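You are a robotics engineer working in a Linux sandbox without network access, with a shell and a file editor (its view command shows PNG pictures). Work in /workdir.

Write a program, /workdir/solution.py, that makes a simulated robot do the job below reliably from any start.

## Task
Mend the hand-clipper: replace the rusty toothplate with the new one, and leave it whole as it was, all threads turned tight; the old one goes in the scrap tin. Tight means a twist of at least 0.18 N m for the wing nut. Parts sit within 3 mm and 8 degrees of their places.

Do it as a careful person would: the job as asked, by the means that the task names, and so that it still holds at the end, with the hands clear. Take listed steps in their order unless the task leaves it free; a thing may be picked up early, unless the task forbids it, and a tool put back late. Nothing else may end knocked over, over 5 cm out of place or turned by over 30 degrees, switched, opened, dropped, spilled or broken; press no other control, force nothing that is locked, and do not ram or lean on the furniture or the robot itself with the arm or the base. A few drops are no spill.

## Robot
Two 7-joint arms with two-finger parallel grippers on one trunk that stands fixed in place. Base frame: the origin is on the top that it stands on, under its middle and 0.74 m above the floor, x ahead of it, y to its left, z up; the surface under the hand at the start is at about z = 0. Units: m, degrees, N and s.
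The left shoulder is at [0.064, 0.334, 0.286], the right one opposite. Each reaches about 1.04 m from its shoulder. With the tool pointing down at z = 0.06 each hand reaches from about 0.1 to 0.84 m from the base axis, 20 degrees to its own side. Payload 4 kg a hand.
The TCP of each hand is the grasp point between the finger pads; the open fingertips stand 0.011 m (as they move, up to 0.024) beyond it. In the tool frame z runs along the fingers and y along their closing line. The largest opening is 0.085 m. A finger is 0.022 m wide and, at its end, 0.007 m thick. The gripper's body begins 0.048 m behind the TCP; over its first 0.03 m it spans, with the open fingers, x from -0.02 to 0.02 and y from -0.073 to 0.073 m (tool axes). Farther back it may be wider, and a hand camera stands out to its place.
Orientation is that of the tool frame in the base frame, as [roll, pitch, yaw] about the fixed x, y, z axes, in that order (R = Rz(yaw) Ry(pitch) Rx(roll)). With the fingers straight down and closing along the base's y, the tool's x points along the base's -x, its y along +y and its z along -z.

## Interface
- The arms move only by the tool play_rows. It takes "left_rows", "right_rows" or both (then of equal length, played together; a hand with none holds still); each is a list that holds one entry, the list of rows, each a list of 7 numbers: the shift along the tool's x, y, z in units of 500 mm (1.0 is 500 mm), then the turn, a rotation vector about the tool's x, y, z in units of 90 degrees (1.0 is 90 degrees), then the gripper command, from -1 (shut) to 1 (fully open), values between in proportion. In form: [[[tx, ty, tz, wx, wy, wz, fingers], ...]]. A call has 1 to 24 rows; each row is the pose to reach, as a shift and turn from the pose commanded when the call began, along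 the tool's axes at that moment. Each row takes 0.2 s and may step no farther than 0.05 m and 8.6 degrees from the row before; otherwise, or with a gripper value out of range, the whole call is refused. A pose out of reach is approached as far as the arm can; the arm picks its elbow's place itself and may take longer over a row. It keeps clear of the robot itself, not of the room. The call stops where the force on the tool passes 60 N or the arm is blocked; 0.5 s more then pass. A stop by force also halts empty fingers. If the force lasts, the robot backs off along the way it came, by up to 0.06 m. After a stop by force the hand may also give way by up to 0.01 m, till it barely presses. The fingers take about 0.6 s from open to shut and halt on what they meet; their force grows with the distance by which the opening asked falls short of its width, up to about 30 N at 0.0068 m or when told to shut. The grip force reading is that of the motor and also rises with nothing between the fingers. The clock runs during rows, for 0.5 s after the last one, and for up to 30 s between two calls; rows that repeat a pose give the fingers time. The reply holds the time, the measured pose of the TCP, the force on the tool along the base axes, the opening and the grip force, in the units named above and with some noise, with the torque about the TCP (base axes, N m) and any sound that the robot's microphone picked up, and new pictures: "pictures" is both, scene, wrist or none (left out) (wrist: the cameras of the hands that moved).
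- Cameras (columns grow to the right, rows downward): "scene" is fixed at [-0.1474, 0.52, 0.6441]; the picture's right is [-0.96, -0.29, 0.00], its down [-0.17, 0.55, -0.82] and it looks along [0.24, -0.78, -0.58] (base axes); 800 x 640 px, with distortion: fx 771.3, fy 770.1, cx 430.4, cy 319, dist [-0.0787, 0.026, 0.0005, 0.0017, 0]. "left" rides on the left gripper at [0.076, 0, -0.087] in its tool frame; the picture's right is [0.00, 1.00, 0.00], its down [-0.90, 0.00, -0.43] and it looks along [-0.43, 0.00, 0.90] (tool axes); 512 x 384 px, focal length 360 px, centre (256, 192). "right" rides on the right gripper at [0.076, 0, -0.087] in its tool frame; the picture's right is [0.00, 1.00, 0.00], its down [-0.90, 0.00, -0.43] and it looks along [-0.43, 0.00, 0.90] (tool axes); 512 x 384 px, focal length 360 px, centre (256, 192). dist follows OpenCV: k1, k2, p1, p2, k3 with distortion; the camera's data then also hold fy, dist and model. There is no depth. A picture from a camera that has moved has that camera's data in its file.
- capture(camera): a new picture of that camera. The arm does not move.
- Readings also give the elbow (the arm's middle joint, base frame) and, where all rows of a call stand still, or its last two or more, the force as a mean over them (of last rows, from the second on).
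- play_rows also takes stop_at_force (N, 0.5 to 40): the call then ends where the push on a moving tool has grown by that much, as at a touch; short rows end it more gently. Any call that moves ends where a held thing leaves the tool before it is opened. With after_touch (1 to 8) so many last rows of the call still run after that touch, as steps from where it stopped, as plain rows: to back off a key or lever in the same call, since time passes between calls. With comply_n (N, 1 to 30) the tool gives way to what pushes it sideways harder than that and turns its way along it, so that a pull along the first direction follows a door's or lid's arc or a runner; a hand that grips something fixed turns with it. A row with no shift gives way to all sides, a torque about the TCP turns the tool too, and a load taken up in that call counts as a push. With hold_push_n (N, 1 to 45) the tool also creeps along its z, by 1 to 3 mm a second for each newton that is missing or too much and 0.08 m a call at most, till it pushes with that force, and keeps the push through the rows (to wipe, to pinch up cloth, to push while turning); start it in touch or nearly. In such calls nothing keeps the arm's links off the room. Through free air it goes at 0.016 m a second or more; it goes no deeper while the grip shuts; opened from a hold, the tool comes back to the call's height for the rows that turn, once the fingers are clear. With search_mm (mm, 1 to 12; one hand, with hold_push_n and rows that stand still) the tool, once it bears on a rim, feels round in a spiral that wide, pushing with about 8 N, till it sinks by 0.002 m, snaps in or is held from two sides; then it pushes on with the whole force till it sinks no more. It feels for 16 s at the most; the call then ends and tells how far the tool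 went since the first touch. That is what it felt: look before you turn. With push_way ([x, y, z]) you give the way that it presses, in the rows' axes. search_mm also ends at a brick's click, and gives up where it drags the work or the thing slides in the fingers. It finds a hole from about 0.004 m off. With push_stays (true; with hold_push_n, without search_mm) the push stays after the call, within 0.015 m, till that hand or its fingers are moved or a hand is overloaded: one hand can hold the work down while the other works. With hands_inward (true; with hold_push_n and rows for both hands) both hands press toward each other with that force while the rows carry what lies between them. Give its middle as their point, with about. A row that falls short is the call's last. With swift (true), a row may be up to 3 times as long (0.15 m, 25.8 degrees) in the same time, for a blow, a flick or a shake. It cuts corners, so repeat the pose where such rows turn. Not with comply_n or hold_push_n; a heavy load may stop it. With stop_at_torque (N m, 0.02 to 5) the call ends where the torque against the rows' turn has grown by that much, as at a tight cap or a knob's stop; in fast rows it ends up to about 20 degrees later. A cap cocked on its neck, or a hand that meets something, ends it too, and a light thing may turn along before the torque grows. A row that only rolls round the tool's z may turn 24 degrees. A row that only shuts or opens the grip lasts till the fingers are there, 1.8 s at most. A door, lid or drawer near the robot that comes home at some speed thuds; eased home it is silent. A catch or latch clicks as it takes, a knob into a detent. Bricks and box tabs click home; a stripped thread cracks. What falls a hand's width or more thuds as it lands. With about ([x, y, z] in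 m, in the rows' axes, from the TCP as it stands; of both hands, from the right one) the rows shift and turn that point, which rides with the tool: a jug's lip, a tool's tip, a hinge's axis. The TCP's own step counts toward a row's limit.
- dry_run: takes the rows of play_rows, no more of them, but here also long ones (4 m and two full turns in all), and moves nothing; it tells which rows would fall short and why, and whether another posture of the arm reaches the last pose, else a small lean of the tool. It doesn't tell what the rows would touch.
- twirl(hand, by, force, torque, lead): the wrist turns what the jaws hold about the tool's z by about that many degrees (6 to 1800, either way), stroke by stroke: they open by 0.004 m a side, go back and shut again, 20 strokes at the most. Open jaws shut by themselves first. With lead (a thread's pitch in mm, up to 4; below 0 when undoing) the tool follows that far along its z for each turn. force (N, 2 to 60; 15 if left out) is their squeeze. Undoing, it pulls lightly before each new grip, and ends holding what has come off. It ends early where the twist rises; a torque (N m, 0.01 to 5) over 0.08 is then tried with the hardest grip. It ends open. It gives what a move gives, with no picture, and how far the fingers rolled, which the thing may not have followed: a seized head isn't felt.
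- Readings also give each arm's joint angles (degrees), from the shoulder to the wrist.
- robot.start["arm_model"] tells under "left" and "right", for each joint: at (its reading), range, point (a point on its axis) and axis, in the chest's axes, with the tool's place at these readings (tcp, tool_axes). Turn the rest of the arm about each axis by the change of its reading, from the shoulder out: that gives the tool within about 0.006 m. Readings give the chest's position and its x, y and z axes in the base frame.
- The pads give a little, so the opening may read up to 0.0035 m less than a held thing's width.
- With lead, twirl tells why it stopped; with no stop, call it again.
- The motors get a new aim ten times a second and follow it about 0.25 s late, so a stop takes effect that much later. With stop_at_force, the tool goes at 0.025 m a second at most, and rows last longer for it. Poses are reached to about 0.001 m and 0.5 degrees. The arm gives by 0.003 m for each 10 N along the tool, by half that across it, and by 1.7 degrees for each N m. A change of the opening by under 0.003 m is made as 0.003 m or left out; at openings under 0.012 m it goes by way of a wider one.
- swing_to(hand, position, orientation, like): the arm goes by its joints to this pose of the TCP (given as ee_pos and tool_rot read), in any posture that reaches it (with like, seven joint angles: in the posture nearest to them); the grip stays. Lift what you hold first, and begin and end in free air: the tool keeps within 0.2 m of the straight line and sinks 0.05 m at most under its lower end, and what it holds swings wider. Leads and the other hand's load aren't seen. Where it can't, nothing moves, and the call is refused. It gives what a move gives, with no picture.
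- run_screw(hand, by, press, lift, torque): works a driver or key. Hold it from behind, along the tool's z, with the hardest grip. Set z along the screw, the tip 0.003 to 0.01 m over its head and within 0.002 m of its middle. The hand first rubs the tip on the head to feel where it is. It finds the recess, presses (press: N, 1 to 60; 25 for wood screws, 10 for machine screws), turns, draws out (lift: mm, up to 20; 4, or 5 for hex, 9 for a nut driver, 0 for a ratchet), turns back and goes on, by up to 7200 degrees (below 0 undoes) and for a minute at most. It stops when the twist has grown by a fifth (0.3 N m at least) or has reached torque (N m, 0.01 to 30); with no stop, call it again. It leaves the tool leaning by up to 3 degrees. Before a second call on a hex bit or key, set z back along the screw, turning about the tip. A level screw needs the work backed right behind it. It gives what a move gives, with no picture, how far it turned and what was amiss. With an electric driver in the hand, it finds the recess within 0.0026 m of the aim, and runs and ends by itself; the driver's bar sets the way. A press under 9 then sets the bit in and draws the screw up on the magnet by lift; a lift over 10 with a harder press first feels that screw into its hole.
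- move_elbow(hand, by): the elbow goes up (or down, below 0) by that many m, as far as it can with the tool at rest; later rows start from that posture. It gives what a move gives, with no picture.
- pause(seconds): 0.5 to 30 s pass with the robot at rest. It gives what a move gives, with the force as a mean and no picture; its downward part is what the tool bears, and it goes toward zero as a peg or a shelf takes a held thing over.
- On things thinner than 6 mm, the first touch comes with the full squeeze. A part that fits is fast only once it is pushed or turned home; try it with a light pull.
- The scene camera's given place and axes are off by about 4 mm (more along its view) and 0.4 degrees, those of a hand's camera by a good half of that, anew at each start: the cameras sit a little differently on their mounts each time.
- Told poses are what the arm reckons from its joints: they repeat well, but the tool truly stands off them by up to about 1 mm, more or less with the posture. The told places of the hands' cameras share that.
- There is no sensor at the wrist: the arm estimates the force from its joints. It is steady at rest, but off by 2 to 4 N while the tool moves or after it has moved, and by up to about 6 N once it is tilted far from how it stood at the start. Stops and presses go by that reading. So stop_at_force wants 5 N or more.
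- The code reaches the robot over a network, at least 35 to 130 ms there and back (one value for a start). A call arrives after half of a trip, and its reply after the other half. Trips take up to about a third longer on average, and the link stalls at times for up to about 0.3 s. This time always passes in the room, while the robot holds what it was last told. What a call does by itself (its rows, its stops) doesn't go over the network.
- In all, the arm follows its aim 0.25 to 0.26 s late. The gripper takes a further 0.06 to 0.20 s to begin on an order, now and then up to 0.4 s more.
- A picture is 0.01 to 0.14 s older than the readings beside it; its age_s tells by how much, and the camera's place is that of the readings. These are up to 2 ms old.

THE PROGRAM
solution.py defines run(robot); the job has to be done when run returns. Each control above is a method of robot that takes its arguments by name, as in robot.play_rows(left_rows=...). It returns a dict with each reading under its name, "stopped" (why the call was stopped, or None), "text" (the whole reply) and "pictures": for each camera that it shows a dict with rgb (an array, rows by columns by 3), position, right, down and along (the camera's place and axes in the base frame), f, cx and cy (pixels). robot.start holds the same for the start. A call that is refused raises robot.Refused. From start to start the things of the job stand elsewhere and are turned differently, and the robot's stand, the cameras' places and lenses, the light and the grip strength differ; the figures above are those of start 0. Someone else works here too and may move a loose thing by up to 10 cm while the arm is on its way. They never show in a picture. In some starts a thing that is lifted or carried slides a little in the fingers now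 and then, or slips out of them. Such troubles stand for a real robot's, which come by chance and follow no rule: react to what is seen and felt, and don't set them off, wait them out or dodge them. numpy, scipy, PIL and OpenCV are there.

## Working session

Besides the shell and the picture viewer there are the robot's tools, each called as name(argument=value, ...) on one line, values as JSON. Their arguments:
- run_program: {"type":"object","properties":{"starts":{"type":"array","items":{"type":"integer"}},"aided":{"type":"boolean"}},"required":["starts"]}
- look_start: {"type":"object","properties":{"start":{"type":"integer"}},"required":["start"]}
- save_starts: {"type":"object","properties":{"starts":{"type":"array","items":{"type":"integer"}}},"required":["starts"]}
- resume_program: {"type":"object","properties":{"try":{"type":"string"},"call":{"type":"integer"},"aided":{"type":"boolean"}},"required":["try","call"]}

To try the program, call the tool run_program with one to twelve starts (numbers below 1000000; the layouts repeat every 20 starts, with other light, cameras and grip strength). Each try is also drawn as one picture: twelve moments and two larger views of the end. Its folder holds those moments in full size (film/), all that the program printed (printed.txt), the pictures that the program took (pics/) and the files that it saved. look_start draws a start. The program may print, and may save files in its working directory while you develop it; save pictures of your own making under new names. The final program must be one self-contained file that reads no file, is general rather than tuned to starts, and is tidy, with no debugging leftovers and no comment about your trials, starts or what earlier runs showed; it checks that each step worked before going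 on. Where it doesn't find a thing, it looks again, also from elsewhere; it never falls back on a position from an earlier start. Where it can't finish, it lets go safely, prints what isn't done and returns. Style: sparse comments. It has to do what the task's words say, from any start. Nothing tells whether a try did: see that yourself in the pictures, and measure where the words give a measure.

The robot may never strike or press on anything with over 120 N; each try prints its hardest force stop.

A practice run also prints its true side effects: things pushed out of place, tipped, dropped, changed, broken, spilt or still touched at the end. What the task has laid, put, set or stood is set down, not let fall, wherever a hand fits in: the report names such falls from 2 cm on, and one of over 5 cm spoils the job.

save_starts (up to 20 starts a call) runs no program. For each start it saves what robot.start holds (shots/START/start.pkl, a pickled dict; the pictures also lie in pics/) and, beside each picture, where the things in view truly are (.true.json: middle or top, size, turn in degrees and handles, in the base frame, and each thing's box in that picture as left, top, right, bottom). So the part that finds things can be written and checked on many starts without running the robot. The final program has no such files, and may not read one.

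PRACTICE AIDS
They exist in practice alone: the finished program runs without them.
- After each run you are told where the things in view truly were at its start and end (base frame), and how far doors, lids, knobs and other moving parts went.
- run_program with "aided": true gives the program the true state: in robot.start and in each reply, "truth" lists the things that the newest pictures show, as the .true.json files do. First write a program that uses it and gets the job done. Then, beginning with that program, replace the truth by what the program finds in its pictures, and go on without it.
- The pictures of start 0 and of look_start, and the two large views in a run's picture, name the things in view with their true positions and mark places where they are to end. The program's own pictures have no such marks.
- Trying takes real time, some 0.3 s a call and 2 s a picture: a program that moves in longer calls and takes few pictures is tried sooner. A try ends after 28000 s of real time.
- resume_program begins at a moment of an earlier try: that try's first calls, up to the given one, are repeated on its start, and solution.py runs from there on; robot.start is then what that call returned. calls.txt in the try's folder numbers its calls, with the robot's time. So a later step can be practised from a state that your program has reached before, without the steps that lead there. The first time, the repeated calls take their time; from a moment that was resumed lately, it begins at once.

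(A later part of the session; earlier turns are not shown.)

```bash
cd /workdir; cat src/f_hand.py
```

```text
LEVEL = (3, 3, 0, 0, 0, 5)
LOOSE = 19  # a loose thing may have been moved anywhere
SURVEY = [(380, 0, 400, 0, -15), (400, 230, 400, 30, -15), (350, 200, 400, 180, 0), (330, 20, 400, 180, -5),
          (450, -110, 370, 180, -12), (300, -130, 400, 180, -10), (240, -120, 400, 90, -22)]


class Part:
    """tip, yaws: where the fingertips go on it. entry: how far over its seat its hole meets the stud or pins."""

    def __init__(self, name, shape, tip, yaws, width, opening, entry, turns=(0,)):
        self.name, self.shape, self.tip, self.yaws, self.turns = name, shape, np.array(tip, float), yaws, turns
        self.width, self.opening, self.entry = width, opening, entry
        self.carrier = self.offset = None
        self.held, self.fitted, self.faulty, self.lost = shape, False, False, False

    @property
    def place(self):
        return self.offset if self.carrier is None else self.carrier.place @ self.offset

    @property
    def middle(self):
        return apply(self.place, self.shape.middle)

    def set(self, place, carrier=None):
        self.carrier, self.offset = carrier, place if carrier is None else inv(carrier.place) @ place

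    def grip(self, yaw, tilt=0):
        return tool_pose(self.tip + UP * 10 * abs(np.sin(np.radians(tilt))), yaw, tilt) @ flat(0, 0, -finger_reach(self.width))


def lying(shape, T, z=0.0):
    return raised(T, z - apply(T, shape.corners)[:, 2].min())


class Worker:
    """Finds the things, and takes them from place to place with the left hand."""

    def __init__(self, robot):
        self.arm, self.idle = Arm(robot, 'left'), Arm(robot, 'right')
        self.nut = Part('wing nut', NUT, (0, 0, 72.5), (0, 180), 14, 45, 8, (0, 180))
        self.washer = Part('washer', WASHER, (0, 0, 63.4), range(0, 360, 30), 20, 34, 16, range(0, 360, 30))
        self.cover = Part('head cover', COVER, (0, 0, 50), (90, 270), 42.8, 57, 20.3)
        self.lever = Part('finger lever', LEVER, (17.2, -48, 42.9), (287.3,), 9.3, 20, 36.5)
        self.spring = Part('spring', SPRING, (0, -20.5, 47), (90, 270), 24, 34, 0)
        self.handle = Part('thumb handle', HANDLE, (-14.5, -47, 36.5), (252.7,), 9.3, 20, 43)
        self.old = Part('rusty toothplate', PLATE, (0, 18.4, 40.5), (90, 270), 11.6, 24, 6)
        self.new = Part('new toothplate', PLATE, (0, 18.4, 40.5), (270, 90), 11.6, 24, 6)
        self.parts = [self.nut, self.washer, self.cover, self.lever, self.spring, self.handle, self.old, self.new]
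        self.bench = self.block = self.tin = None
        self.surveyed, self.straight, self.tours = False, False, 0

    def cargo(self):
        return [p for p in self.parts if p.carrier is self.arm or p.carrier and p.carrier.carrier is self.arm]

    def things(self, *skip):
        things = [(BLOCK, self.block), (TIN, self.tin)] + [(p.shape, p.place) for p in self.parts if p not in skip]
        return [(shape, T) for shape, T in things if T is not None]

    def screens(self, part):
        """The other things that may hide some of this one."""
        return [(s, T) for s, T in self.things(part) if norm(apply(T, s.middle) - part.middle) < s.radius + part.shape.radius + 40]

    def body(self, opening):
        """Points of the hand and of what it holds, in the tool's frame."""
        return np.vstack([hand_points(opening)] + [apply(inv(self.arm.tool) @ p.place, p.shape.points) for p in self.cargo()])

    def go(self, T, opening=None, **options):
        if self.arm.move(T, opening, **options):
            raise Trouble('the arm did not get where it was sent')

    def miss(self, part, why):
        for lost in [part] + [p for p in self.parts if p.carrier is part]:
            lost.lost = True
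        raise Trouble(f'the {part.name} {why}')

    def routes(self, T):
        """Ways to T as a first pose and legs with their turns: straight, or ever higher, turning on the way or at one point of it."""
        start, spin = self.arm.aim, self.arm.spin(T)
        yield start, [(T, spin)]
        for z in np.arange(max(start[2, 3], T[2, 3]), 430, 14):
            A, B = raised(start, z - start[2, 3]), raised(T, z - T[2, 3])
            yield A, [(B, spin)]
            for via in (A, B, tool_pose((320, 0, z), 0)):
                yield A, [(headed(via, heading(A)), 0), (headed(via, heading(B)), spin), (B, 0)]

    def travel(self, T, opening=None):
        arm = self.arm
        relief, body = np.maximum(self.bench.relief(self.things(*self.cargo()), 12), LOOSE), self.body(opening or arm.width)
        for first, legs in self.routes(T):
            poses = (P for A, (B, spin) in zip([first] + [B for B, _ in legs], legs) for P in between(A, B, spin, np.linspace(0, 1, 30)))
            if all(self.bench.clearance(relief, apply(P, body)) > 8 for P in poses):
                break
        else:
            raise Trouble('there is no free way')
        if first[2, 3] > arm.aim[2, 3] + 1:
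            self.go(first)
        if opening and opening < arm.opening:
            arm.grip(opening)
        for B, spin in legs + [(T, 0)]:
            if not np.allclose(B, arm.aim, atol=0.01):
                self.go(B, opening, spin=spin)

    def hardship(self, T, relief, body, gap=0.5):
        return strain(T) + 20 * np.clip(gap - self.bench.clearance(relief, apply(T, body)), 0, 50)

    def hover(self, T, least, openings=(None,)):
        """Go to the lowest roomy place over T."""
        relief = self.bench.relief(self.things(*self.cargo()), 12)
        for height in range(least, 300, 15):
            for opening in openings:
                if self.bench.clearance(relief, apply(raised(T, height), self.body(opening or self.arm.width))) > 8:
                    return self.travel(raised(T, height), opening)
        raise Trouble('there is no room for the hand')

    def view(self, target, distance, yaw=None):
        """A picture of the target, from the handiest side or from about that yaw."""
        relief, body = self.bench.relief(self.things(*self.cargo()), 18), self.body(85)
        yaw = heading(self.arm.aim) if yaw is None else yaw
        options = [(abs(wrap(y - yaw)) / 4 + abs(slant - GAZE) + far / 2, view_pose(target, y, distance + far, slant))
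                   for y in range(0, 360, 15) for slant in (GAZE, 12, 0, 38, 50) for far in (0, 50, 120)]
        T = min(options, key=lambda o: o[0] + 3 * self.hardship(o[1], relief, body, 12))[1]
        self.travel(T, None if self.cargo() else 85)
        return self.arm.picture()

    def tour(self):
        arm, pictures, shift = self.arm, [], (0, 30, -30)[self.tours % 3]
        self.tours += 1
        if arm.aim[2, 3] < 339:
            arm.move(raised(arm.aim, 340 - arm.aim[2, 3]))
        for x, y, z, yaw, tilt in SURVEY:
            arm.move(tool_pose((x + shift, y - shift, z), yaw, tilt), None if self.cargo() else 85)
            arm.raise_elbow()
            pictures.append(arm.picture())
        return pictures

    def find_tin(self, pictures):
        fits = []
        for picture in pictures:
            mask = ndimage.binary_fill_holes(self.bench.red(picture) | self.bench.rusty(picture))
            mask = cv2.erode(mask.astype(np.uint8), np.ones((21, 21), np.uint8)) > 0
            fits += [fit(TIN, T, [picture], (8, 8, 0, 0, 0, 8), others=[(p.shape, p.place) for p in self.cargo()]) + (score,)
                     for score, T in sweep(TIN, np.eye(4), picture, mask, 2, 180)]
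        T, score, _ = max(fits, key=lambda f: f[1] + f[2], default=(None, 0, 0))
        if score > 0.3:
            self.tin = T
            self.bench.explain(TIN.solids, T)
        return score > 0.3

    def find_clipper(self, pictures):
        for picture in pictures:
            for _, T in sweep(CLIPPER, np.eye(4), picture, self.bench.odd(picture, 31, 8), 2):
                T, score = fit(CLIPPER, T, [picture], (8, 8, 0, 0, 0, 8))
                if score > 0.5:
                    self.block = T
                    self.bench.explain(BLOCK.solids, T)
                    return True
        return False

    def survey(self):
        arm, idle = self.arm, self.idle
        idle.move(raised(idle.aim, max(340 - idle.aim[2, 3], 0)))
        now = bearing(idle.aim[:3, 3] - SHOULDERS['right'])
        for way in (now, -80):
            idle.move(tool_pose(SHOULDERS['right'] + turn(UP * way) @ (300, 0, 114), heading(idle.aim) + way - now))
        idle.raise_elbow()
        pictures = self.tour()
        self.bench = Bench(pictures)
        if not (self.find_clipper(pictures[::-1]) and self.find_tin(pictures)):
            raise Trouble('the clipper or the tin is not to be seen')
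        for part in self.parts[:-1]:
            part.set(self.block)
        close = [self.view(apply(self.block, (0, -15, 40)), 215, yaw_of(self.block) + yaw) for yaw in (90, 0, 180, 255)]
        arm.mount, self.block = calibrate(BLOCK, self.block, close + pictures, (COVER, HANDLE, LEVER, PLATE, WASHER, NUT))
        for part in self.parts[:-1]:
            part.set(self.block)
            part.fitted = True
        self.spring.set(self.block, self.lever)
        for picture in close:
            self.bench.carve(picture)
        self.find_tin(pictures)
        self.new.lost = not self.search(self.new, pictures)
        self.surveyed = True

    def search(self, part, pictures):
        """Looks all over these pictures for a part that lies on the table."""
        shape, fits = part.shape, []
        for picture in pictures:
            mask = self.bench.odd(picture, 8, 2)
            for other, T in self.things(part):
                mask &= ~picture.cover(other.solids, T, 0)
            mask &= self.bench.at(self.bench.widen(self.bench.heights, 15), picture.ground(np.moveaxis(np.indices(mask.shape)[::-1], 0, 2), 8)) < 130
            fits += [fit(shape, T, [picture], LEVEL) for _, T in sweep(shape, lying(shape, np.eye(4)), picture, mask, 5)]
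        fits = sorted([f for f in fits if f[1] > 0.45], key=lambda f: -f[1])[:8]
        fits = [fit(shape, T, pictures, LEVEL, others=self.things(part)) for T, _ in fits]
        T, score = max(fits, key=lambda f: f[1], default=(None, 0))
        if score > 0.3:
            part.set(T)
            self.bench.explain(shape.solids, T)
        return score > 0.3

    def spot(self, part, picture):
        """Looks for a part round its last known place."""
        guesses, slack = [part.place], LEVEL
        if not part.fitted:
            mask = picture.cover([part.shape.middle + box(-7, 7, -7, 7, -1, 1)], part.place, 0)
            guesses += [T for _, T in sweep(part.shape, part.place, picture, mask, 6, 360 // len(part.turns))]
        elif part is self.nut:
            guesses, slack = [self.block @ flat(0, 0, z, yaw) for z in (0, 2.5, 5, 7.5) for yaw in range(0, 180, 15)], (0.1, 0.1, 2, 0, 0, 8)
        T, score = max((fit(part.shape, T, [picture], slack, others=self.screens(part)) for T in guesses), key=lambda f: f[1])
        if score > 0.4:
            part.set(T)
        return score > 0.4

    def choose_grip(self, part):
        loose = [p for p in self.parts if p is part or p.carrier is part or p.fitted and part.fitted]
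        things = [t for t in self.things(*loose) if not (part.fitted and t[0] is BLOCK)]
        relief, wide, body = self.bench.relief(things, 3), self.bench.relief(things, 12), hand_points(part.opening)
        options = []
        for yaw in part.yaws:
            for tilt in (0,) if part.fitted else (0, -12, 12, -22, 22, -32, 32, -42):
                T = part.place @ part.grip(yaw, tilt)
                cost = self.hardship(T, relief, body) + self.hardship(T, wide, BODY, 8) + abs(wrap(heading(T) - heading(self.arm.aim))) / 40
                options.append((cost + abs(tilt) + 20 * bool(tilt), yaw, tilt))
        return min(options)[1:]

    def approach(self, part, yaw, tilt=0):
        T = part.place @ part.grip(yaw, tilt)
        if abs(wrap(heading(T) - heading(self.arm.aim))) > 10:
            self.hover(T, 45, (part.opening,))
        for height, within in ((22, 0.6), (0, 0.4)):
            if self.arm.move(raised(T, height), part.opening, pace=5, stop_at_force=8):
                self.go(raised(self.arm.aim, 30))
                raise Trouble(f'the fingers met something beside the {part.name}')
            self.arm.settle(raised(T, height), within=within)

    def shut(self, part):
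        if self.arm.opening:
            self.arm.grip(0)
        if abs(self.arm.width - part.width + 0.7) > 3:
            self.let_go(part)
            raise Trouble(f'the {part.name} was not between the fingers')

    def let_go(self, part):
        self.arm.grip(part.opening)
        part.set(part.place)
        self.go(raised(self.arm.aim, 30))

    def reach_for(self, part, choose, base=None):
        """Comes over the part and looks, till it lies where it was thought to."""
        for _ in range(3):
            grip, before = choose(part), part.middle
            self.hover((part.place if base is None else base) @ part.grip(*grip), 45, (85, 60, part.opening))
            if not self.spot(part, self.arm.picture()):
                break
            if norm((part.middle - before)[:2]) < 8:
                return choose(part)
        self.miss(part, 'is not where it was')

    def recover(self, part):
        if not (part.place is not None and self.search(part, [self.view(part.middle, 330)]) or self.search(part, self.tour())):
            raise Trouble(f'the {part.name} is not to be seen')
        part.fitted = part.lost = False
        for other in self.parts:
            other.lost &= other.carrier is not part

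    def pick(self, part):
        arm = self.arm
        yaw, tilt = self.reach_for(part, self.choose_grip)
        self.approach(part, yaw, tilt)
        self.shut(part)
        picture = arm.picture()
        tip, across = apply(part.place, part.tip), arm.tool[:3, 1]
        frame = flat(*(tip - across * ((tip - arm.tool[:3, 3]) @ across)), heading(arm.tool))
        centred = frame @ flat(0, 0, 0, -yaw) @ pose(-part.tip)
        part.set(max((fit(part.shape, T, [picture], (0, 2, 0, 0, 0, 4), frame, self.screens(part)) for T in (centred, part.place)), key=lambda f: f[1])[0], arm)
        part.held = imprint(part.shape, part.place, picture, self.screens(part))
        lift, part.fitted, part.faulty = part.entry + 4 if part.fitted else 12, False, False
        if arm.move(raised(arm.aim, lift), pace=5, stop_at_force=15):
            raise Trouble(f'the {part.name} is stuck')
        self.straight = not tilt

    def regard(self, part, picture):
        """Sees whether the part has slid in the fingers."""
        if self.arm.width < part.width - 5:
            raise Slipped(f'the {part.name} is no longer held')
        frame, others = self.arm.tool @ flat(0, 0, finger_reach(part.width) - 5), self.screens(part)
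        _, still = fit(part.held, part.place, [picture], (0.05,) * 6, frame, others, (1, 0.8))
        slack = (0.5, 0.1, 2, 0.5, 2, 0.3)
        T, slid = max((fit(part.held, raised(part.place, -drop), [picture], slack, frame, others) for drop in (-2, 0, 2, 4, 6, 8)), key=lambda f: f[1])
        if slid > still + 0.15:
            part.set(T, self.arm)

    def holding(self, part, goal):
        """The tool pose that brings the held part to goal."""
        return goal @ inv(part.offset)

    def parking(self, part):
        """A bare spot nearby, from which the part is easy to take again."""
        things, here = self.things(*self.cargo()), part.middle
        wide, near = self.bench.relief(things, 33), self.bench.relief(things, 12)
        spots = self.bench.centres[::4, ::4][wide[::4, ::4] == 0]
        spots = spots[(spots[:, 0] > 90) & (norm(spots - self.block[:3, 3], axis=1) < 480)]
        level = lying(part.shape, flat(*-part.shape.middle[:2]))
        options = [(norm(spot - here) + abs(swing) / 2, spot, swing) for spot in spots for swing in range(-180, 180, 30)]
        for _, spot, swing in sorted(options, key=lambda o: o[0]):
            goal = flat(*spot, yaw_of(part.place) + swing) @ level
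            corners = apply(goal, part.shape.corners)
            if self.bench.at(wide, corners).max() == 0 and corners[:, 0].min() > 90:
                again = min(self.hardship(raised(goal @ part.grip(y), 45), near, hand_points(85), 8) for y in part.yaws)
                if again + self.hardship(self.holding(part, goal), near, hand_points(part.opening), -2) == 0:
                    return goal
        raise Trouble('there is no free spot on the table')

    def set_down(self, part, goal):
        """Lowers the part till it is borne, and lets go."""
        self.travel(raised(self.holding(part, goal), 30))
        self.regard(part, self.arm.picture())
        T = self.holding(part, goal)
        touched = self.arm.move(raised(T, 8), pace=5, stop_at_force=7) or self.arm.move(raised(T, -5), pace=2, stop_at_force=5)
        if touched != 'touch' or self.arm.tool[2, 3] > T[2, 3] + 4:
            self.go(raised(self.arm.aim, 20))
            raise Trouble(f'the {part.name} did not come down as it should')
        self.let_go(part)
        part.set(goal)

    def park(self, part):
        self.set_down(part, self.parking(part))
        if not self.spot(part, self.arm.picture()):
            self.miss(part, 'is not where it was laid')
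```

```bash
cd /workdir; cat src/g_job.py
```

```text
PITCH, TWIST = 1.0, 0.55
SHIFTS = ((0, 0), (0, -1.1), (-1.1, 0), (0, 1.1), (1.1, 0), (1.3, -1.3), (-1.3, -1.3), (-1.3, 1.3), (1.3, 1.3))


def rolled(T, by, lead, pace):
    shares = np.linspace(0, 1, int(np.ceil(abs(by) / pace)) + 1)[1:]
    return between(T, raised(T, lead * by / 360), by, shares)


class Job(Worker):
    tight = scrapped = inspected = False

    def window(self):
        """The lower end of the half turn of the wrist that is freest over the stud."""
        relief, body = self.bench.relief([], 12), hand_points(self.nut.opening)
        grips = {yaw: self.block @ self.nut.grip(yaw) for yaw in range(-90, 300, 15)}
        rolls = {yaw: posture(grips[90])[1] + 90 - yaw for yaw in grips}
        costs = {yaw: self.hardship(T, relief, body, 8) + max(abs(rolls[yaw]) - 120, 0) / 4 + 99 * (abs(rolls[yaw]) > 170) for yaw, T in grips.items()}
        return yaw_of(self.block) + min(range(-90, 120, 15), key=lambda low: sum(costs[low + a] for a in range(0, 181, 15)) + abs(low) / 50)

    def roll(self, by, lead=0.0, pace=15, **options):
        return self.arm.play(rolled(self.arm.aim, by, lead, pace), **options)

    def comes_off(self):
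        """A light pull on the nut."""
        arm = self.arm
        T = raised(arm.aim, max(arm.tool[2, 3] - arm.aim[2, 3], 0))
        arm.move(raised(T, 4), hold=1)
        free = arm.tool[2, 3] > T[2, 3] + 2.3
        if not free:
            arm.move(T)
        return free

    def regrip(self, by):
        back = [self.arm.aim] + rolled(self.arm.aim, by, 0, 22.5)
        if self.arm.play(back + back[-1:] * 2, [self.nut.opening] * (len(back) + 1) + [0]):
            raise Trouble('the fingers do not get round the wing nut')
        self.shut(self.nut)

    def grasp_nut(self, low):
        """Takes the nut on the stud with the wrist in the half turn from low."""
        nut, arm = self.nut, self.arm
        self.reach_for(nut, lambda _: (low + 90 - yaw_of(self.block), 0), self.block)
        yaw = next(yaw for yaw in nut.yaws if (yaw_of(nut.place) + yaw - low + 10) % 360 < 180)
        self.approach(nut, yaw)
        self.shut(nut)
        return yaw

    def unscrew(self):
        nut, arm, low = self.nut, self.arm, self.window()
        yaw = self.grasp_nut(low)
        self.tight = False
        for _ in range(26):
            self.roll(90 - wrap(heading(arm.aim) - low - 90), PITCH)
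            if arm.aim[2, 3] > nut.grip(0)[2, 3] + 3 and self.comes_off():
                nut.set(arm.tool @ inv(nut.grip(yaw)), arm)
                nut.held, nut.fitted, nut.faulty = imprint(NUT, nut.place, arm.picture(), ()), False, False
                return self.go(raised(arm.aim, 10))
            self.regrip(-180)
        raise Trouble('the wing nut does not come off')

    def start_nut(self):
        nut, arm, low = self.nut, self.arm, self.window()
        for _ in self.entries(nut, [low + 180 - heading(self.holding(nut, self.block))]):
            arm.move(raised(arm.aim, -1.5))
            self.roll(-180, PITCH, 12)
            if not self.comes_off():
                self.let_go(nut)
                nut.fitted = True
                return
            self.go(raised(arm.aim, 3))
            self.roll(180)
        raise Trouble('the wing nut does not catch the thread')

    def tighten(self):
        """Half turns till the wrist feels the twist rise, then small steps, with the twist measured at rest."""
        nut, arm, low = self.nut, self.arm, self.window()
        self.grasp_nut(low)
        lowest, slack, steps = nut.grip(0)[2, 3] - 0.5, arm.twist(), 0
        for _ in range(70):
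            room = 90 + wrap(heading(arm.aim) - low - 90)
            if room < 12:
                self.regrip(180)
            elif not steps:
                steps = 12 * bool(self.roll(-room, PITCH * (arm.aim[2, 3] > lowest), stop_at_torque=0.45))
            else:
                self.roll(-12)
                steps, twist = steps - 1, arm.twist()
                slack = min(slack, twist - 0.1) if steps == 11 else slack
                if twist - slack > TWIST or arm.width > nut.width + 2.5 and twist - slack > TWIST / 2:
                    self.tight = True
                    self.roll(1.5)
                    return self.let_go(nut)
        raise Trouble('the wing nut does not get tight')

    def look_at_tin(self):
        for distance in (260, 420):
            picture = self.view(self.tin[:3, 3], distance)
            if self.find_tin([picture]):
                return picture
        self.find_tin(self.tour())
        raise Trouble('the tin is not where it was')

    def scrap(self):
        part = self.old
        for _ in range(3):
            before = self.tin
            self.hover(self.holding(part, self.in_tin(part)), 90)
            if not self.find_tin([self.arm.picture()]):
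                self.look_at_tin()
            if norm(self.tin[:3, 3] - before[:3, 3]) < 10:
                break
        self.set_down(part, self.in_tin(part))
        self.check_tin()

    def check_tin(self):
        picture = self.look_at_tin()
        rust = self.bench.rusty(picture) & picture.cover(TIN.solids[:1], raised(self.tin, 4), 0)
        self.scrapped = rust.sum() * (norm(picture.eye - self.tin[:3, 3]) / picture.focal[0]) ** 2 > 220
        if not self.scrapped:
            self.miss(self.old, 'is not in the tin')
        self.old.set(flat(*(picture.ground(np.median(np.argwhere(rust), 0)[::-1], 8) - self.old.middle)[:2]) @ self.old.place)

    def in_tin(self, part):
        relief, body = self.bench.relief(self.things(*self.cargo()), 6), hand_points(part.opening)
        options = []
        for swing in range(-180, 180, 20):
            for tilt in (0, -12, 12, -22, 22, -32, 32):
                T = lying(part.shape, tool_pose((0, 0, 0), heading(self.arm.aim) + swing, tilt) @ part.offset, 4)
                T = flat(*(self.tin[:3, 3] - apply(T, part.shape.middle))[:2]) @ T
                options.append((2 * self.hardship(self.holding(part, T), relief, body, -3) + angle(T[:3, 2], UP) + abs(swing) / 30, T))
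        return min(options, key=lambda o: o[0])[1]

    def sight(self, part):
        picture = self.arm.picture()
        others = self.things()[2:]
        self.block = fit(BLOCK, self.block, [picture], (1, 1, 0, 0, 0, 0.3), self.block, others, (3, 2, 1.5, 1, 0.8))[0]
        self.regard(part, picture)

    def entries(self, part, turns):
        """Lowers the hole of the held part onto the stud or the pins, each time a little elsewhere; gives its turn on the block."""
        arm = self.arm
        relief, body = self.bench.relief([], 12), hand_points(part.width)

        def tool(dz, turn, shift=(0, 0)):
            return self.holding(part, self.block @ flat(*shift, part.entry + dz, turn))
        turn = min(turns, key=lambda t: self.hardship(tool(-part.entry, t), relief, body, 8) + abs(wrap(heading(tool(0, t)) - heading(arm.aim))) / 40)
        self.travel(tool(14, turn))
        self.sight(part)
        for shift in SHIFTS:
            self.go(tool(3, turn, shift), hold=1)
            self.sight(part)
            self.go(tool(3, turn, shift))
            arm.settle(tool(3, turn, shift), apply(part.offset, (0, 0, STUD_TOP - part.entry)), 0.25)
            arm.move(tool(-min(part.entry, 7), turn, shift), pace=1.5, stop_at_force=11 if part in (self.cover, self.washer) else 5)
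            if part is self.nut or arm.tool[2, 3] < tool(-3.5, turn)[2, 3]:
                yield turn
            self.go(raised(arm.aim, 5))

    def put_on(self, part):
        arm = self.arm
        turn = next(self.entries(part, part.turns), None)
        if turn is None:
            raise Trouble(f'the {part.name} does not go on')
        seat = self.block @ flat(0, 0, 0, turn)
        T = raised(arm.aim, self.holding(part, seat)[2, 3] - arm.aim[2, 3])
        if arm.aim[2, 3] < T[2, 3] + 4 or not arm.move(raised(T, 3), pace=4, stop_at_force=8):
            arm.move(raised(T, -2), pace=1.5, stop_at_force=5)
        if arm.tool[2, 3] > T[2, 3] + 2:
            raise Trouble(f'the {part.name} does not go home')
        self.let_go(part)
        part.set(seat)
        part.fitted = True
        arm.move(raised(arm.aim, 20), 85)
        if not self.spot(part, arm.picture()):
            self.miss(part, 'is not seen in its place')
        off = inv(seat) @ part.place
        part.faulty = norm(off[:3, 3]) > 2.5 or part is not self.washer and abs(yaw_of(off)) > 6

    def inspect(self):
        self.check_tin()
        if not any(self.spot(self.nut, self.view(self.nut.middle, 215, yaw_of(self.block) + yaw)) for yaw in (90, 270)):
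            self.miss(self.nut, 'is not seen in its place')
        self.nut.faulty = self.nut.place[2, 3] > 3
        self.inspected = not self.nut.faulty

    def next_step(self):
        """What is to be done now, as its name, a method and the method's arguments."""
        if not self.surveyed:
            return 'find the things', self.survey
        for part in self.parts:
            if part.lost:
                return f'find the {part.name}', self.recover, part
        order = [self.new, self.handle, self.lever, self.cover, self.washer, self.nut]
        stack = [p for p in [self.old] + order if p.fitted]
        held = next((p for p in self.parts if p.carrier is self.arm), None)
        sound = stack == order[:len(stack)] and not any(p.faulty for p in stack)
        wanted = None if not sound else self.old if not self.scrapped else order[len(stack)] if stack != order else None
        if held is self.old and wanted is held:
            return 'put the rusty toothplate in the tin', self.scrap
        if held and held is wanted and self.straight:
            return (f'put on the {held.name}', self.start_nut) if held is self.nut else (f'put on the {held.name}', self.put_on, held)
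        if held:
            return f'lay the {held.name} aside', self.park, held
        if not sound:
            return ('unscrew the wing nut', self.unscrew) if stack[-1] is self.nut else (f'take off the {stack[-1].name}', self.pick, stack[-1])
        if wanted:
            return f'pick up the {wanted.name}', self.pick, wanted
        if not self.tight:
            return 'tighten the wing nut', self.tighten
        if not self.inspected:
            return 'look the work over', self.inspect
        return None

    def mend(self, trouble):
        """Gets the hand into free air again."""
        self.straight = False
        if isinstance(trouble, Slipped):
            for part in self.cargo()[::-1]:
                part.set(part.place)
                part.lost, part.fitted = True, False
        if not self.cargo():
            self.arm.grip(max(self.arm.opening, min(self.arm.width + 12, 85)))
        self.arm.move(raised(self.arm.aim, np.clip(135 - self.arm.aim[2, 3], 0, 60)), pace=5, stop_at_force=20)

    def attempt(self, name, step, *arguments):
        try:
            self.arm.raise_elbow()
            step(*arguments)
            return True
        except (Trouble, self.arm.robot.Refused) as trouble:
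            print(f'{name}: {trouble}')
            self.mend(trouble)
            return False

    def work(self):
        troubles = 0
        while (step := self.next_step()) and troubles < 25:
            troubles += not self.attempt(*step)
        for part in self.parts:
            if part.carrier is self.arm and not self.attempt(f'lay the {part.name} aside', self.park, part):
                self.arm.move(raised(self.arm.aim, -200), pace=4, stop_at_force=6)
                self.arm.grip(part.opening)
        self.arm.move(raised(self.arm.aim, max(200 - self.arm.aim[2, 3], 0)))
        print(f'Not done: {step[0]}, and what follows it.' if step else 'The clipper is mended.')


def run(robot):
    Job(robot).work()
```

```bash
cd /workdir; cat /tmp/ed.py; echo ------; cat dev/build.sh; echo -----; cat dev/hook2.py; echo -----; cat dev/lg.sh; echo -----; cat dev/lib.py; ls dev runs
```

```text
def sub(f, a, b, n=1):
    s = open(f).read(); assert s.count(a) >= 1, (f, a[:60]); assert n != 1 or s.count(a) == 1, (f, a[:60], s.count(a))
    open(f, 'w').write(s.replace(a, b))
def cut(f, a, b, new):
    s = open(f).read(); assert s.count(a) == 1, (f, a, s.count(a)); i = s.index(a); j = s.index(b, i + 1) if b else len(s)
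    open(f, 'w').write(s[:i] + new + s[j:])
A, B, C, D, E_, F, G = ['/workdir/src/' + x for x in ('a_geometry.py', 'b_vision.py', 'c_models.py', 'd_arm.py', 'e_bench.py', 'f_hand.py', 'g_job.py')]
------
#!/bin/bash
# build.sh [state.sv|-] [extra.py] ; env STOP=k
cd /workdir; cat src/*.py dev/hook.py dev/hook2.py > solution.py
if [ -n "$1" ] && [ "$1" != "-" ]; then python - "$1" >> solution.py <<'P'
import sys, base64, zlib, pickle
b = open(sys.argv[1], 'rb').read(); print('RESUME =', repr(base64.b64encode(zlib.compress(b)))); print('resume at call', pickle.loads(b)['call'], file=sys.stderr)
P
fi
[ -n "$2" ] && cat "$2" >> solution.py
[ -n "$STOP" ] && echo "STOP = $STOP" >> solution.py
python -m py_compile solution.py
-----


import time as _time, traceback as _tb
_job = [None]
def _state():
    j = _job[0]
    if j is None: return None
    return dict(block=j.block, tin=j.tin, parts={p.name: (p.place, 'arm' if p.carrier is j.arm else p.carrier and p.carrier.name, p.fitted) for p in j.parts},
                flags={p.name: (p.faulty, p.lost) for p in j.parts}, straight=j.straight, tight=j.tight, scrapped=j.scrapped)
def _p(T): return 'None' if T is None else '(%.1f %.1f %.1f y%.1f t%.1f)' % (*T[:3, 3], yaw_of(T), angle(T[:3, 2], UP))
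_log = open('log.txt', 'w')
def _say(*a): print(*a, file=_log, flush=True)
_fit = fit; _fits = []
def fit(shape, T, pictures, *a, **k):
    R = _fit(shape, T, pictures, *a, **k); _fits.append(R); del _fits[:-40]
    if _sys._getframe(1).f_code.co_name == 'sight': _say('      block', '%.2f' % R[1], (R[0] - T)[:2, 3], '%.2f' % (yaw_of(R[0]) - yaw_of(T)))
    return R
_regard = Job.regard
def _regard1(self, part, picture):
    T = part.place; del _fits[:]; r = _regard(self, part, picture); best = max(_fits[1:], key=lambda f: f[1]); D = inv(self.arm.tool)
    tip = apply(inv(T), apply(self.arm.tool, (0, 0, 20)))
    tr = [t for t in (_last[0] or []) if t['name'].endswith(part.name)]
    _say('      regard #%d' % _count[0], part.name, 'still %.2f slid %.2f' % (_fits[0][1], best[1]), 'd', apply(D @ best[0], tip) - (0, 0, 20), rotvec(D @ best[0] @ inv(T) @ self.arm.tool), 'SLID' if not np.allclose(T, part.place) else '',
         *(['true-est', np.round(np.array(tr[0]['centre']) * 1000 - part.middle, 1), 'tilt', tr[0]['tilt']] if tr else []))
    return r
Job.regard = _regard1
def _trace(cls, name):
    real = getattr(cls, name)
    def f(self, *a, **k):
        del _fits[:]; r = real(self, *a, **k)
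        part = a[0] if a and isinstance(a[0], Part) else None
        _say('   t%.0f' % self.arm.reply['t'], name, '#%d' % _count[0], part.name + ' ' + _p(part.place) if part else '', 'w%.1f' % self.arm.width, _p(r) if isinstance(r, np.ndarray) else r, 'dz %.2f' % (self.arm.tool[2, 3] - self.arm.aim[2, 3]) if name == 'comes_off' else '', 'score %.2f' % max(f[1] for f in _fits) if name in ('spot', 'pick') and _fits else '')
        return r
    setattr(cls, name, f)
for _n in 'spot search pick parking set_down recover comes_off check_tin find_tin'.split(): _trace(Job, _n)
_played0 = Arm.play
def _played1(self, poses, openings=None, **o):
    r = _played0(self, poses, openings, **o)
    if r or (o and o.get('stop_at_force') not in (15, 7)  and _sys._getframe(2).f_code.co_name != 'approach'): _say('      play', o, r, 'at', self.tool[:3, 3], 'goal', poses[-1][:3, 3], 'F', self.force, 'tq', self.torque, 'q7', self.joints[6], [l[:100] for l in self.reply['text'].split('\n') if 'sound' in l or 'heard' in l])
    return r
Arm.play = _played1
_calls = [0]
class _Counted:
    def __init__(self, robot):
        self.r = robot; self.start = robot.start if 'left_ee_pos' in robot.start and not RESUME else dict(robot.pause(seconds=0.5), pictures={s: dict(position=[0, 0, 0], right=[1, 0, 0], down=[0, 1, 0], along=[0, 0, 1]) for s in ('left', 'right')})
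    def __getattr__(self, n):
        v = getattr(self.r, n)
        if n in ('start', 'Refused'): return v
        def f(*a, **k):
            _calls[0] += 1; return v(*a, **k)
        return f
def _save(job, k):
    s = dict(_state(), heights=job.bench.heights, wood=job.bench.wood, mount=job.arm.mount, lens=job.arm.lens, aim=job.arm.aim, opening=job.arm.opening, call=_calls[0], step=k, count=_count[0])
    _pickle.dump(s, open(f'state{k:02d}.sv', 'wb'))
def _load(job, s):
    job.block, job.tin, job.arm.mount = s['block'], s['tin'], s['mount']
    b = job.bench = Bench.__new__(Bench); b.heights, b.wood = s['heights'], s['wood']
    b.centres = np.dstack([*np.indices(b.SIZE) * b.CELL + b.CORNER[:, None, None], np.zeros(b.SIZE)])
    by = {p.name: p for p in job.parts}; by['arm'] = job.arm
    for p in job.parts:
        place, c, p.fitted = s['parts'][p.name]
        if place is not None: p.set(place, by.get(c))
    for p in job.parts: p.faulty, p.lost = s['flags'][p.name]
    job.straight, job.tight, job.scrapped, job.surveyed, job.arm.lens = s['straight'], s['tight'], s['scrapped'], True, s['lens']
    job.arm.aim, job.arm.opening = s['aim'], s['opening']; _calls[0] = s['call'] + 1; _count[0] = s['count']
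RESUME = None
_k = [0]; _t0 = [0]
class _Stop(Exception): pass
_next = Job.next_step
def _next1(job):
    if job.surveyed: _save(job, _k[0])
    if _k[0] == 1: _say('   block', _p(job.block), 'mount', job.arm.mount[:3, 3], rotvec(job.arm.mount))
    if _k[0] == globals().get('STOP'): raise _Stop()
    s = _next(job); _say(_k[0], s and s[0], '| call', _calls[0], 't %.0f' % job.arm.reply['t'], 'cpu %.0f' % _time.process_time()); _k[0] += 1
    return s
Job.next_step = _next1
_mend = Job.mend; _troubles = [0]
def _mend1(job, trouble):
    _say('   TROUBLE', repr(trouble), 'call', _calls[0], 'at', _p(job.arm.tool), _tb.format_tb(trouble.__traceback__)[-1].split('\n')[0][-30:])
    held = job.cargo(); _mend(job, trouble); _troubles[0] += 1
    if isinstance(trouble, Slipped):
        job.arm.picture()
        _say('   truth', [(t['name'], t.get('centre'), t['yaw'], t.get('tilt'), t.get('foot_top_z')) for t in _last[0] or [] if any(t['name'].endswith(p.name) for p in held)])
    if _troubles[0] >= globals().get('MAXT', 3): raise _Stop()
Job.mend = _mend1
_twist = Arm.twist
def _twist1(self):
    r = _twist(self); _say('      twist %.2f' % r, 'h %.0f' % heading(self.tool), 'z %.1f' % self.tool[2, 3], 'w %.1f' % self.width); return r
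Arm.twist = _twist1
def run(robot):
    job = _job[0] = Job(_Counted(robot))
    if RESUME:
        import base64, zlib
        s = _pickle.loads(zlib.decompress(base64.b64decode(RESUME))); _load(job, s); _k[0] = s['step']
    try:
        job.work(); print('steps', _k[0])
    except _Stop:
        print('stopped at', _k[0])
        if 'extra' in globals(): extra(job)
    except Exception as e:
        _say(_tb.format_exc()); print('CRASH', _k[0], repr(e), 'call', _calls[0])
-----
#!/bin/bash
# lg.sh run [from step] [to step]
awk -v a=${2:-0} -v b=${3:-999} '/^[0-9]/{s=$1} s>=a && s<=b' /workdir/runs/$1/log.txt | grep -v "comes_off.*False" | cut -c1-${W:-180}
-----
import pickle, glob, sys, re, time
for f in sorted(glob.glob('/workdir/src/*.py')):
    exec(compile(open(f).read(), f, 'exec'))
CAL = {s: np.load(f'/workdir/dev/cal{s}.npy') for s in (5, 16)}
def mount_of(s): return pose(CAL[s][:3] * 1000, turn(np.degrees(CAL[s][3:])))
def old(name):
    f = glob.glob('/workdir/runs/' + name.replace('/', '*/') + '.pkl')[0]
    d = pickle.load(open(f, 'rb'))
    p = Picture(d['pic'], pose(d['p'] * 1000, d['R']), d['w'] * 1000)
    s = int(re.search(r'start(\d+)', f).group(1))
    if s in CAL: p.place(mount_of(s))
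    p.name = name
    return p
def draw(pic, items, scale=3, crop=None, hand=False):
    im = cv2.resize(pic.rgb[..., ::-1], None, fx=scale, fy=scale, interpolation=cv2.INTER_CUBIC)
    allp = []
    for k, (shape, T) in enumerate(items):
        idx, X, u, n = pic.edges(shape, T, [o for j, o in enumerate(items) if j != k])
        allp.append(u)
        for q in (u + 0.5) * scale - 0.5: cv2.circle(im, (int(round(q[0] * 16)), int(round(q[1] * 16))), 14, [(0, 0, 255), (0, 255, 0), (255, 0, 255)][k % 3], -1, cv2.LINE_AA, 4)
    if hand:
        h = hand_shape(pic.width); i = h.outline(apply(inv(pic.tool), pic.eye))
        for q in (pic.project(apply(pic.tool, h.points[i])) + 0.5) * scale: cv2.circle(im, (int(np.clip(q[0], -9, 9999)), int(np.clip(q[1], -9, 9999))), 2, (0, 255, 255), -1)
    if crop:
        u = np.vstack(allp[:1]); c = (u.min(0) + u.max(0)) / 2 if len(u) else pic.size / 2
        c = np.clip(c, np.array(crop) / 2, pic.size - np.array(crop) / 2)
        x0, y0 = ((c - np.array(crop) / 2) * scale).astype(int)
        im = im[y0:y0 + int(crop[1] * scale), x0:x0 + int(crop[0] * scale)].copy()
    cv2.putText(im, getattr(pic, 'name', ''), (3, 12), 0, 0.45, (0, 255, 255), 1)
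    return im
def sheet(ims, cols, out='/tmp/m1.png'):
    h = max(i.shape[0] for i in ims); w = max(i.shape[1] for i in ims)
    M = np.zeros((-(-len(ims) // cols) * h, cols * w, 3), np.uint8)
    for k, im in enumerate(ims): M[k // cols * h:k // cols * h + im.shape[0], k % cols * w:k % cols * w + im.shape[1]] = im
    cv2.imwrite(out, M)
np.set_printoptions(precision=2, suppress=True, linewidth=200)
def pk(f):
    if not f.startswith('/'): f = sorted(glob.glob('/workdir/runs/' + f.replace('/', '*/') + '*.pk'))[0]
    d = pickle.load(open(f, 'rb')); d['pic']['rgb'] = cv2.imdecode(d['pic']['rgb'], 1)
    p = Picture(d['pic'], d['tool'], d['width']); p.place(d['mount']); p.name = '/'.join(f.split('/')[-2:])[:-3]; p.d = d
    return p
def pks(run, pat=''):
    return [pk(f) for f in sorted(glob.glob(f'/workdir/runs/{run}*/*{pat}*.pk'))]
def small(p, s=0.6):
    im = cv2.resize(p.rgb[..., ::-1], None, fx=s, fy=s, interpolation=cv2.INTER_AREA); cv2.putText(im, p.name[:44], (3, 12), 0, 0.4, (0, 255, 255), 1); return im
def run_pics(r): return [pk(f) for f in sorted(glob.glob(f'/workdir/runs/{r}/*.pk'))]
def truth(P):
    out = {}
    for p in P:
        t = p.d['truth']
        for x in (t['things'] if isinstance(t, dict) else t or []): out[x['name']] = x
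    return out
NAMES={'wing nut':NUT,'washer':WASHER,'head cover':COVER,'finger lever':LEVER,'thumb handle':HANDLE,'new toothplate':PLATE,'rusty toothplate':PLATE,'spring':SPRING}
def compare(P):
    for p in P:
        st=p.d['state']; tr=truth([p])
        for n,(T,c,f) in st['parts'].items():
            t=tr.get(n.replace('washer','brass washer'))
            if t and T is not None and c=='arm':
                X=apply(T,NAMES[n].corners); print(p.name[-22:],n,'est',apply(T,NAMES[n].middle).round(1),round(yaw_of(T),1),'true',np.array(t['centre'])*1000,t['yaw'],'tilt',t['tilt'],'z',np.array(t['foot_top_z'])*1000,X[:,2].min().round(1))
class FakeRobot:
    class Refused(Exception): pass
def load(run, k):
    s = pickle.load(open(f'/workdir/runs/{run}/state{k:02d}.sv', 'rb'))
    r = FakeRobot(); r.start = dict(pictures={x: dict(position=[0, 0, 0], right=[1, 0, 0], down=[0, 1, 0], along=[0, 0, 1]) for x in ('left', 'right')})
    for x in ('left', 'right'):
        r.start.update({f'{x}_ee_pos': s['aim'][:3, 3] / 1000, f'{x}_tool_rot': Rotation.from_matrix(s['aim'][:3, :3]).as_euler('xyz', degrees=True), f'{x}_gripper_width': s['opening'] / 1000,
                        f'{x}_joint angles': [0] * 6 + [posture(s['aim'])[1]], f'{x}_contact_force': [0] * 3, f'{x}_ft_torque': [0] * 3})
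    job = Job(r); src = open('/workdir/dev/hook2.py').read(); i = src.index('def _load'); g = dict(globals(), _calls=[0], _count=[0]); exec(src[i:src.index('RESUME = None')], g); g['_load'](job, s)
    job.path = []
    def play(poses, openings=None, **o):
        job.path += poses; job.arm.aim = job.arm.tool = poses[-1]
        if openings: job.arm.opening = job.arm.width = openings[-1]
    job.arm.play = play
    return job
def mapview(job, paths=(), s=3):
    h = job.bench.relief(job.things(), 0); im = cv2.applyColorMap(np.clip(h * 255 / 300, 0, 255).astype(np.uint8), cv2.COLORMAP_JET); im[h == 0] = 255
    im = cv2.resize(im, None, fx=s, fy=s, interpolation=cv2.INTER_NEAREST)
    for pts in paths:
        for q in (pts[:, :2] - job.bench.CORNER) / 3 * s: cv2.circle(im, (int(q[1]), int(q[0])), 1, (0, 0, 0), -1)
    return im[::-1, ::-1].copy()
dev:
base0.py
build.sh
cal.py
cal16.npy
cal5.npy
cal5.py
e1.py
e2.py
e3.py
e4.py
e5.py
e6.py
e7.py
e8.py
e9.py
geo.py
hook.py
hook2.py
kin0.py
lg.sh
lib.py
models_p.py
mont.py
mv0.py
og.py
refine.py
t1.py
t2.py
x1.py
x2.py

runs:
002_start3
003_start16
004_start16
005_start16
006_start16
007_start5
008_start5
009_start5
011_start0
012_start10
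012_start12
012_start17
012_start19
012_start2
012_start34
012_start9
013_start5
014_start5
015_start5
016_start5
017_start5
018_start5
019_start16
020_start20
021_start22
021_start23
021_start29
021_start30
021_start39
```

```bash
cd /workdir; cat dev/hook.py; ls runs/021_start39 | head -50; dev/lg.sh 021_start39 0 8 | head -80
```

```text
import pickle as _pickle, sys as _sys
np.set_printoptions(precision=2, suppress=True, linewidth=200)
_count = [0]; _last = [None]
_picture = Arm.picture
def _logged(self):
    real, got = self.robot, {}
    class Tap:
        def capture(_, **k):
            got.update(real.capture(**k)); return got
    self.robot = Tap(); p = _picture(self); self.robot = real; _count[0] += 1; _last[0] = got.get('truth')
    who = _sys._getframe(1).f_code.co_name + '-' + _sys._getframe(2).f_code.co_name
    p.name = f'{_count[0]:03d}_{who}'
    d = dict(got['pictures'][self.side]); d['rgb'] = cv2.imencode('.png', d['rgb'])[1]
    _pickle.dump(dict(pic=d, tool=self.tool, width=self.width, mount=self.mount, truth=got.get('truth'), t=self.reply['t'], state=_state()), open(p.name.replace('<', '').replace('>', '') + '.pk', 'wb'))
    return p
_state = lambda: None
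Arm.picture = _logged
_play = Arm.play
def _played(self, poses, openings=None, **o):
    try: r = _play(self, poses, openings, **o)
    except Slipped:
        print('   SLIP at', self.tool[:3, 3], 't', self.reply['t']); raise
    if r in ('short', 'blocked'): print('   ', r, self.tool[:3, 3], 't', self.reply['t'], [l[:170] for l in self.reply['text'].split('\n') if 'reach' in l or 'stopped' in l][:1])
    return r
Arm.play = _played
001_tour-survey.pk
002_tour-survey.pk
003_tour-survey.pk
004_tour-survey.pk
005_tour-survey.pk
006_tour-survey.pk
007_tour-survey.pk
008_view-survey.pk
009_view-survey.pk
010_view-survey.pk
011_view-survey.pk
012_reach_for-grasp_nut.pk
013_unscrew-attempt.pk
014_set_down-f.pk
015_park-attempt.pk
016_reach_for-pick.pk
017_pick-f.pk
018_set_down-f.pk
019_park-attempt.pk
020_reach_for-pick.pk
021_pick-f.pk
022_set_down-f.pk
023_park-attempt.pk
024_reach_for-pick.pk
025_pick-f.pk
026_set_down-f.pk
027_park-attempt.pk
028_reach_for-pick.pk
029_pick-f.pk
030_set_down-f.pk
031_park-attempt.pk
032_reach_for-pick.pk
033_pick-f.pk
034_scrap-attempt.pk
035_set_down-f.pk
036_view-look_at_tin.pk
037_reach_for-pick.pk
038_pick-f.pk
039_set_down-f.pk
040_park-attempt.pk
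041_reach_for-pick.pk
042_pick-f.pk
043_set_down-f.pk
044_park-attempt.pk
045_reach_for-pick.pk
046_pick-f.pk
047_set_down-f.pk
048_park-attempt.pk
049_reach_for-pick.pk
050_pick-f.pk
0 find the things | call 0 t 0 cpu 0
   t35 find_tin #7  w85.2 True  
   t66 find_tin #11  w85.2 True  
   t66 search #11 new toothplate (146.5 -25.4 -35.0 y58.3 t0.0) w85.2 True  
   block (140.1 -114.3 -0.0 y0.0 t0.0) mount [ 0.61 -0.6  -1.62] [-0.13 -0.21  0.12]
1 unscrew the wing nut | call 35 t 66 cpu 28
   t82 spot #12 wing nut (140.2 -114.3 0.1 y-0.9 t0.0) w85.2 True  score 0.59
   t210 comes_off #12  w13.3 True dz 0.10 
2 lay the wing nut aside | call 87 t 210 cpu 29
   t211 parking #13 wing nut (140.2 -114.4 21.0 y179.9 t0.0) w13.3 (200.0 -8.0 -70.0 y179.9 t0.0)  
      regard #14 wing nut still 0.13 slid 0.23 d [-0.02  0.02  1.62] [ 0.03  0.42 -0.01]  true-est [ 0.3 -0.5 -1.3] tilt 1
      play {'stop_at_force': 5} touch at [200.5  -7.7  29.3] goal [200.    -8.    22.13] F [0.1 0.9 1.1] tq [-0.04 -0.01 -0.03] q7 -81.1 []
   t220 set_down #14 wing nut (200.0 -8.0 -70.0 y179.9 t0.0) w45.2 None  
   t220 spot #15 wing nut (200.5 -7.2 -70.0 y-20.3 t0.0) w45.2 True  score 0.57
3 take off the washer | call 96 t 220 cpu 29
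   t225 spot #16 washer (140.1 -114.1 -0.0 y-2.0 t0.0) w85.2 True  score 0.65
   t237 pick #17 washer (139.7 -114.0 19.6 y-1.9 t0.2) w20.1 None  score 0.65
4 lay the washer aside | call 110 t 237 cpu 29
   t238 parking #17 washer (139.1 -114.5 19.3 y-1.9 t0.2) w20.1 (236.0 -56.0 -62.0 y58.1 t0.0)  
      regard #18 washer still 0.67 slid 0.73 d [ 0.02  0.   -0.23] [-0.07 -1.74 -0.  ]  true-est [ 0.4 -0.8  0.2] tilt 0
      play {'stop_at_force': 5} touch at [236.  -55.7  26. ] goal [236.31 -55.46  20.93] F [-1.4  2.5  1.7] tq [-0.28 -0.21 -0.15] q7 -120.7 []
   t247 set_down #18 washer (236.0 -56.0 -62.0 y58.1 t0.0) w34.0 None  
   t247 spot #19 washer (235.9 -56.6 -62.0 y68.2 t0.0) w34.0 True  score 0.81
5 take off the head cover | call 120 t 247 cpu 30
   t254 spot #20 head cover (140.1 -114.6 -0.0 y-0.1 t0.0) w85.2 True  score 0.75
   t263 pick #21 head cover (140.4 -115.3 24.2 y-0.1 t0.1) w42.8 None  score 0.75
6 lay the head cover aside | call 131 t 263 cpu 30
   t264 parking #21 head cover (140.2 -115.2 23.8 y-0.1 t0.1) w42.8 (224.0 65.5 -40.0 y-0.1 t0.0)  
      regard #22 head cover still 0.63 slid 0.65 d [-0.3  -0.02  0.37] [-0.08 -0.2  -0.04]  true-est [ 0.1 -0.7  0. ] tilt 0
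      play {'stop_at_force': 5} touch at [223.7  65.6  32.6] goal [224.02  65.96  27.38] F [-1.1  2.7 -0.7] tq [-0.31 -0.06 -0.02] q7 8.1 []
   t273 set_down #22 head cover (224.0 65.5 -40.0 y-0.1 t0.0) w57.1 None  
   t273 spot #23 head cover (223.8 66.0 -40.0 y-0.1 t0.0) w57.1 True  score 0.69
7 take off the finger lever | call 141 t 273 cpu 30
   t279 spot #24 finger lever (140.0 -114.3 -0.0 y0.1 t0.0) w85.2 True  score 0.61
   t290 pick #25 finger lever (140.1 -114.7 40.2 y-0.3 t0.1) w9.5 None  score 0.61
8 lay the finger lever aside | call 152 t 290 cpu 30
   t292 parking #25 finger lever (140.1 -114.8 40.1 y-0.3 t0.2) w9.5 (259.7 219.5 -41.5 y-0.3 t0.0)  
      regard #26 finger lever still 0.38 slid 0.70 d [0.2  0.21 4.1 ] [-0.46  0.92 -0.13] SLID true-est [ 0.7 -0.  -1.1] tilt 2
      play {'stop_at_force': 5} touch at [276.8 171.6  31.8] goal [276.82 172.12  25.54] F [1.5 1.1 1. ] tq [-0.19  0.22 -0.13] q7 140.2 []
   t302 set_down #26 finger lever (259.7 219.5 -41.5 y-0.3 t0.0) w20.1 None  
   t302 spot #27 finger lever (260.8 219.5 -41.5 y0.1 t0.0) w20.1 True  score 0.65
```

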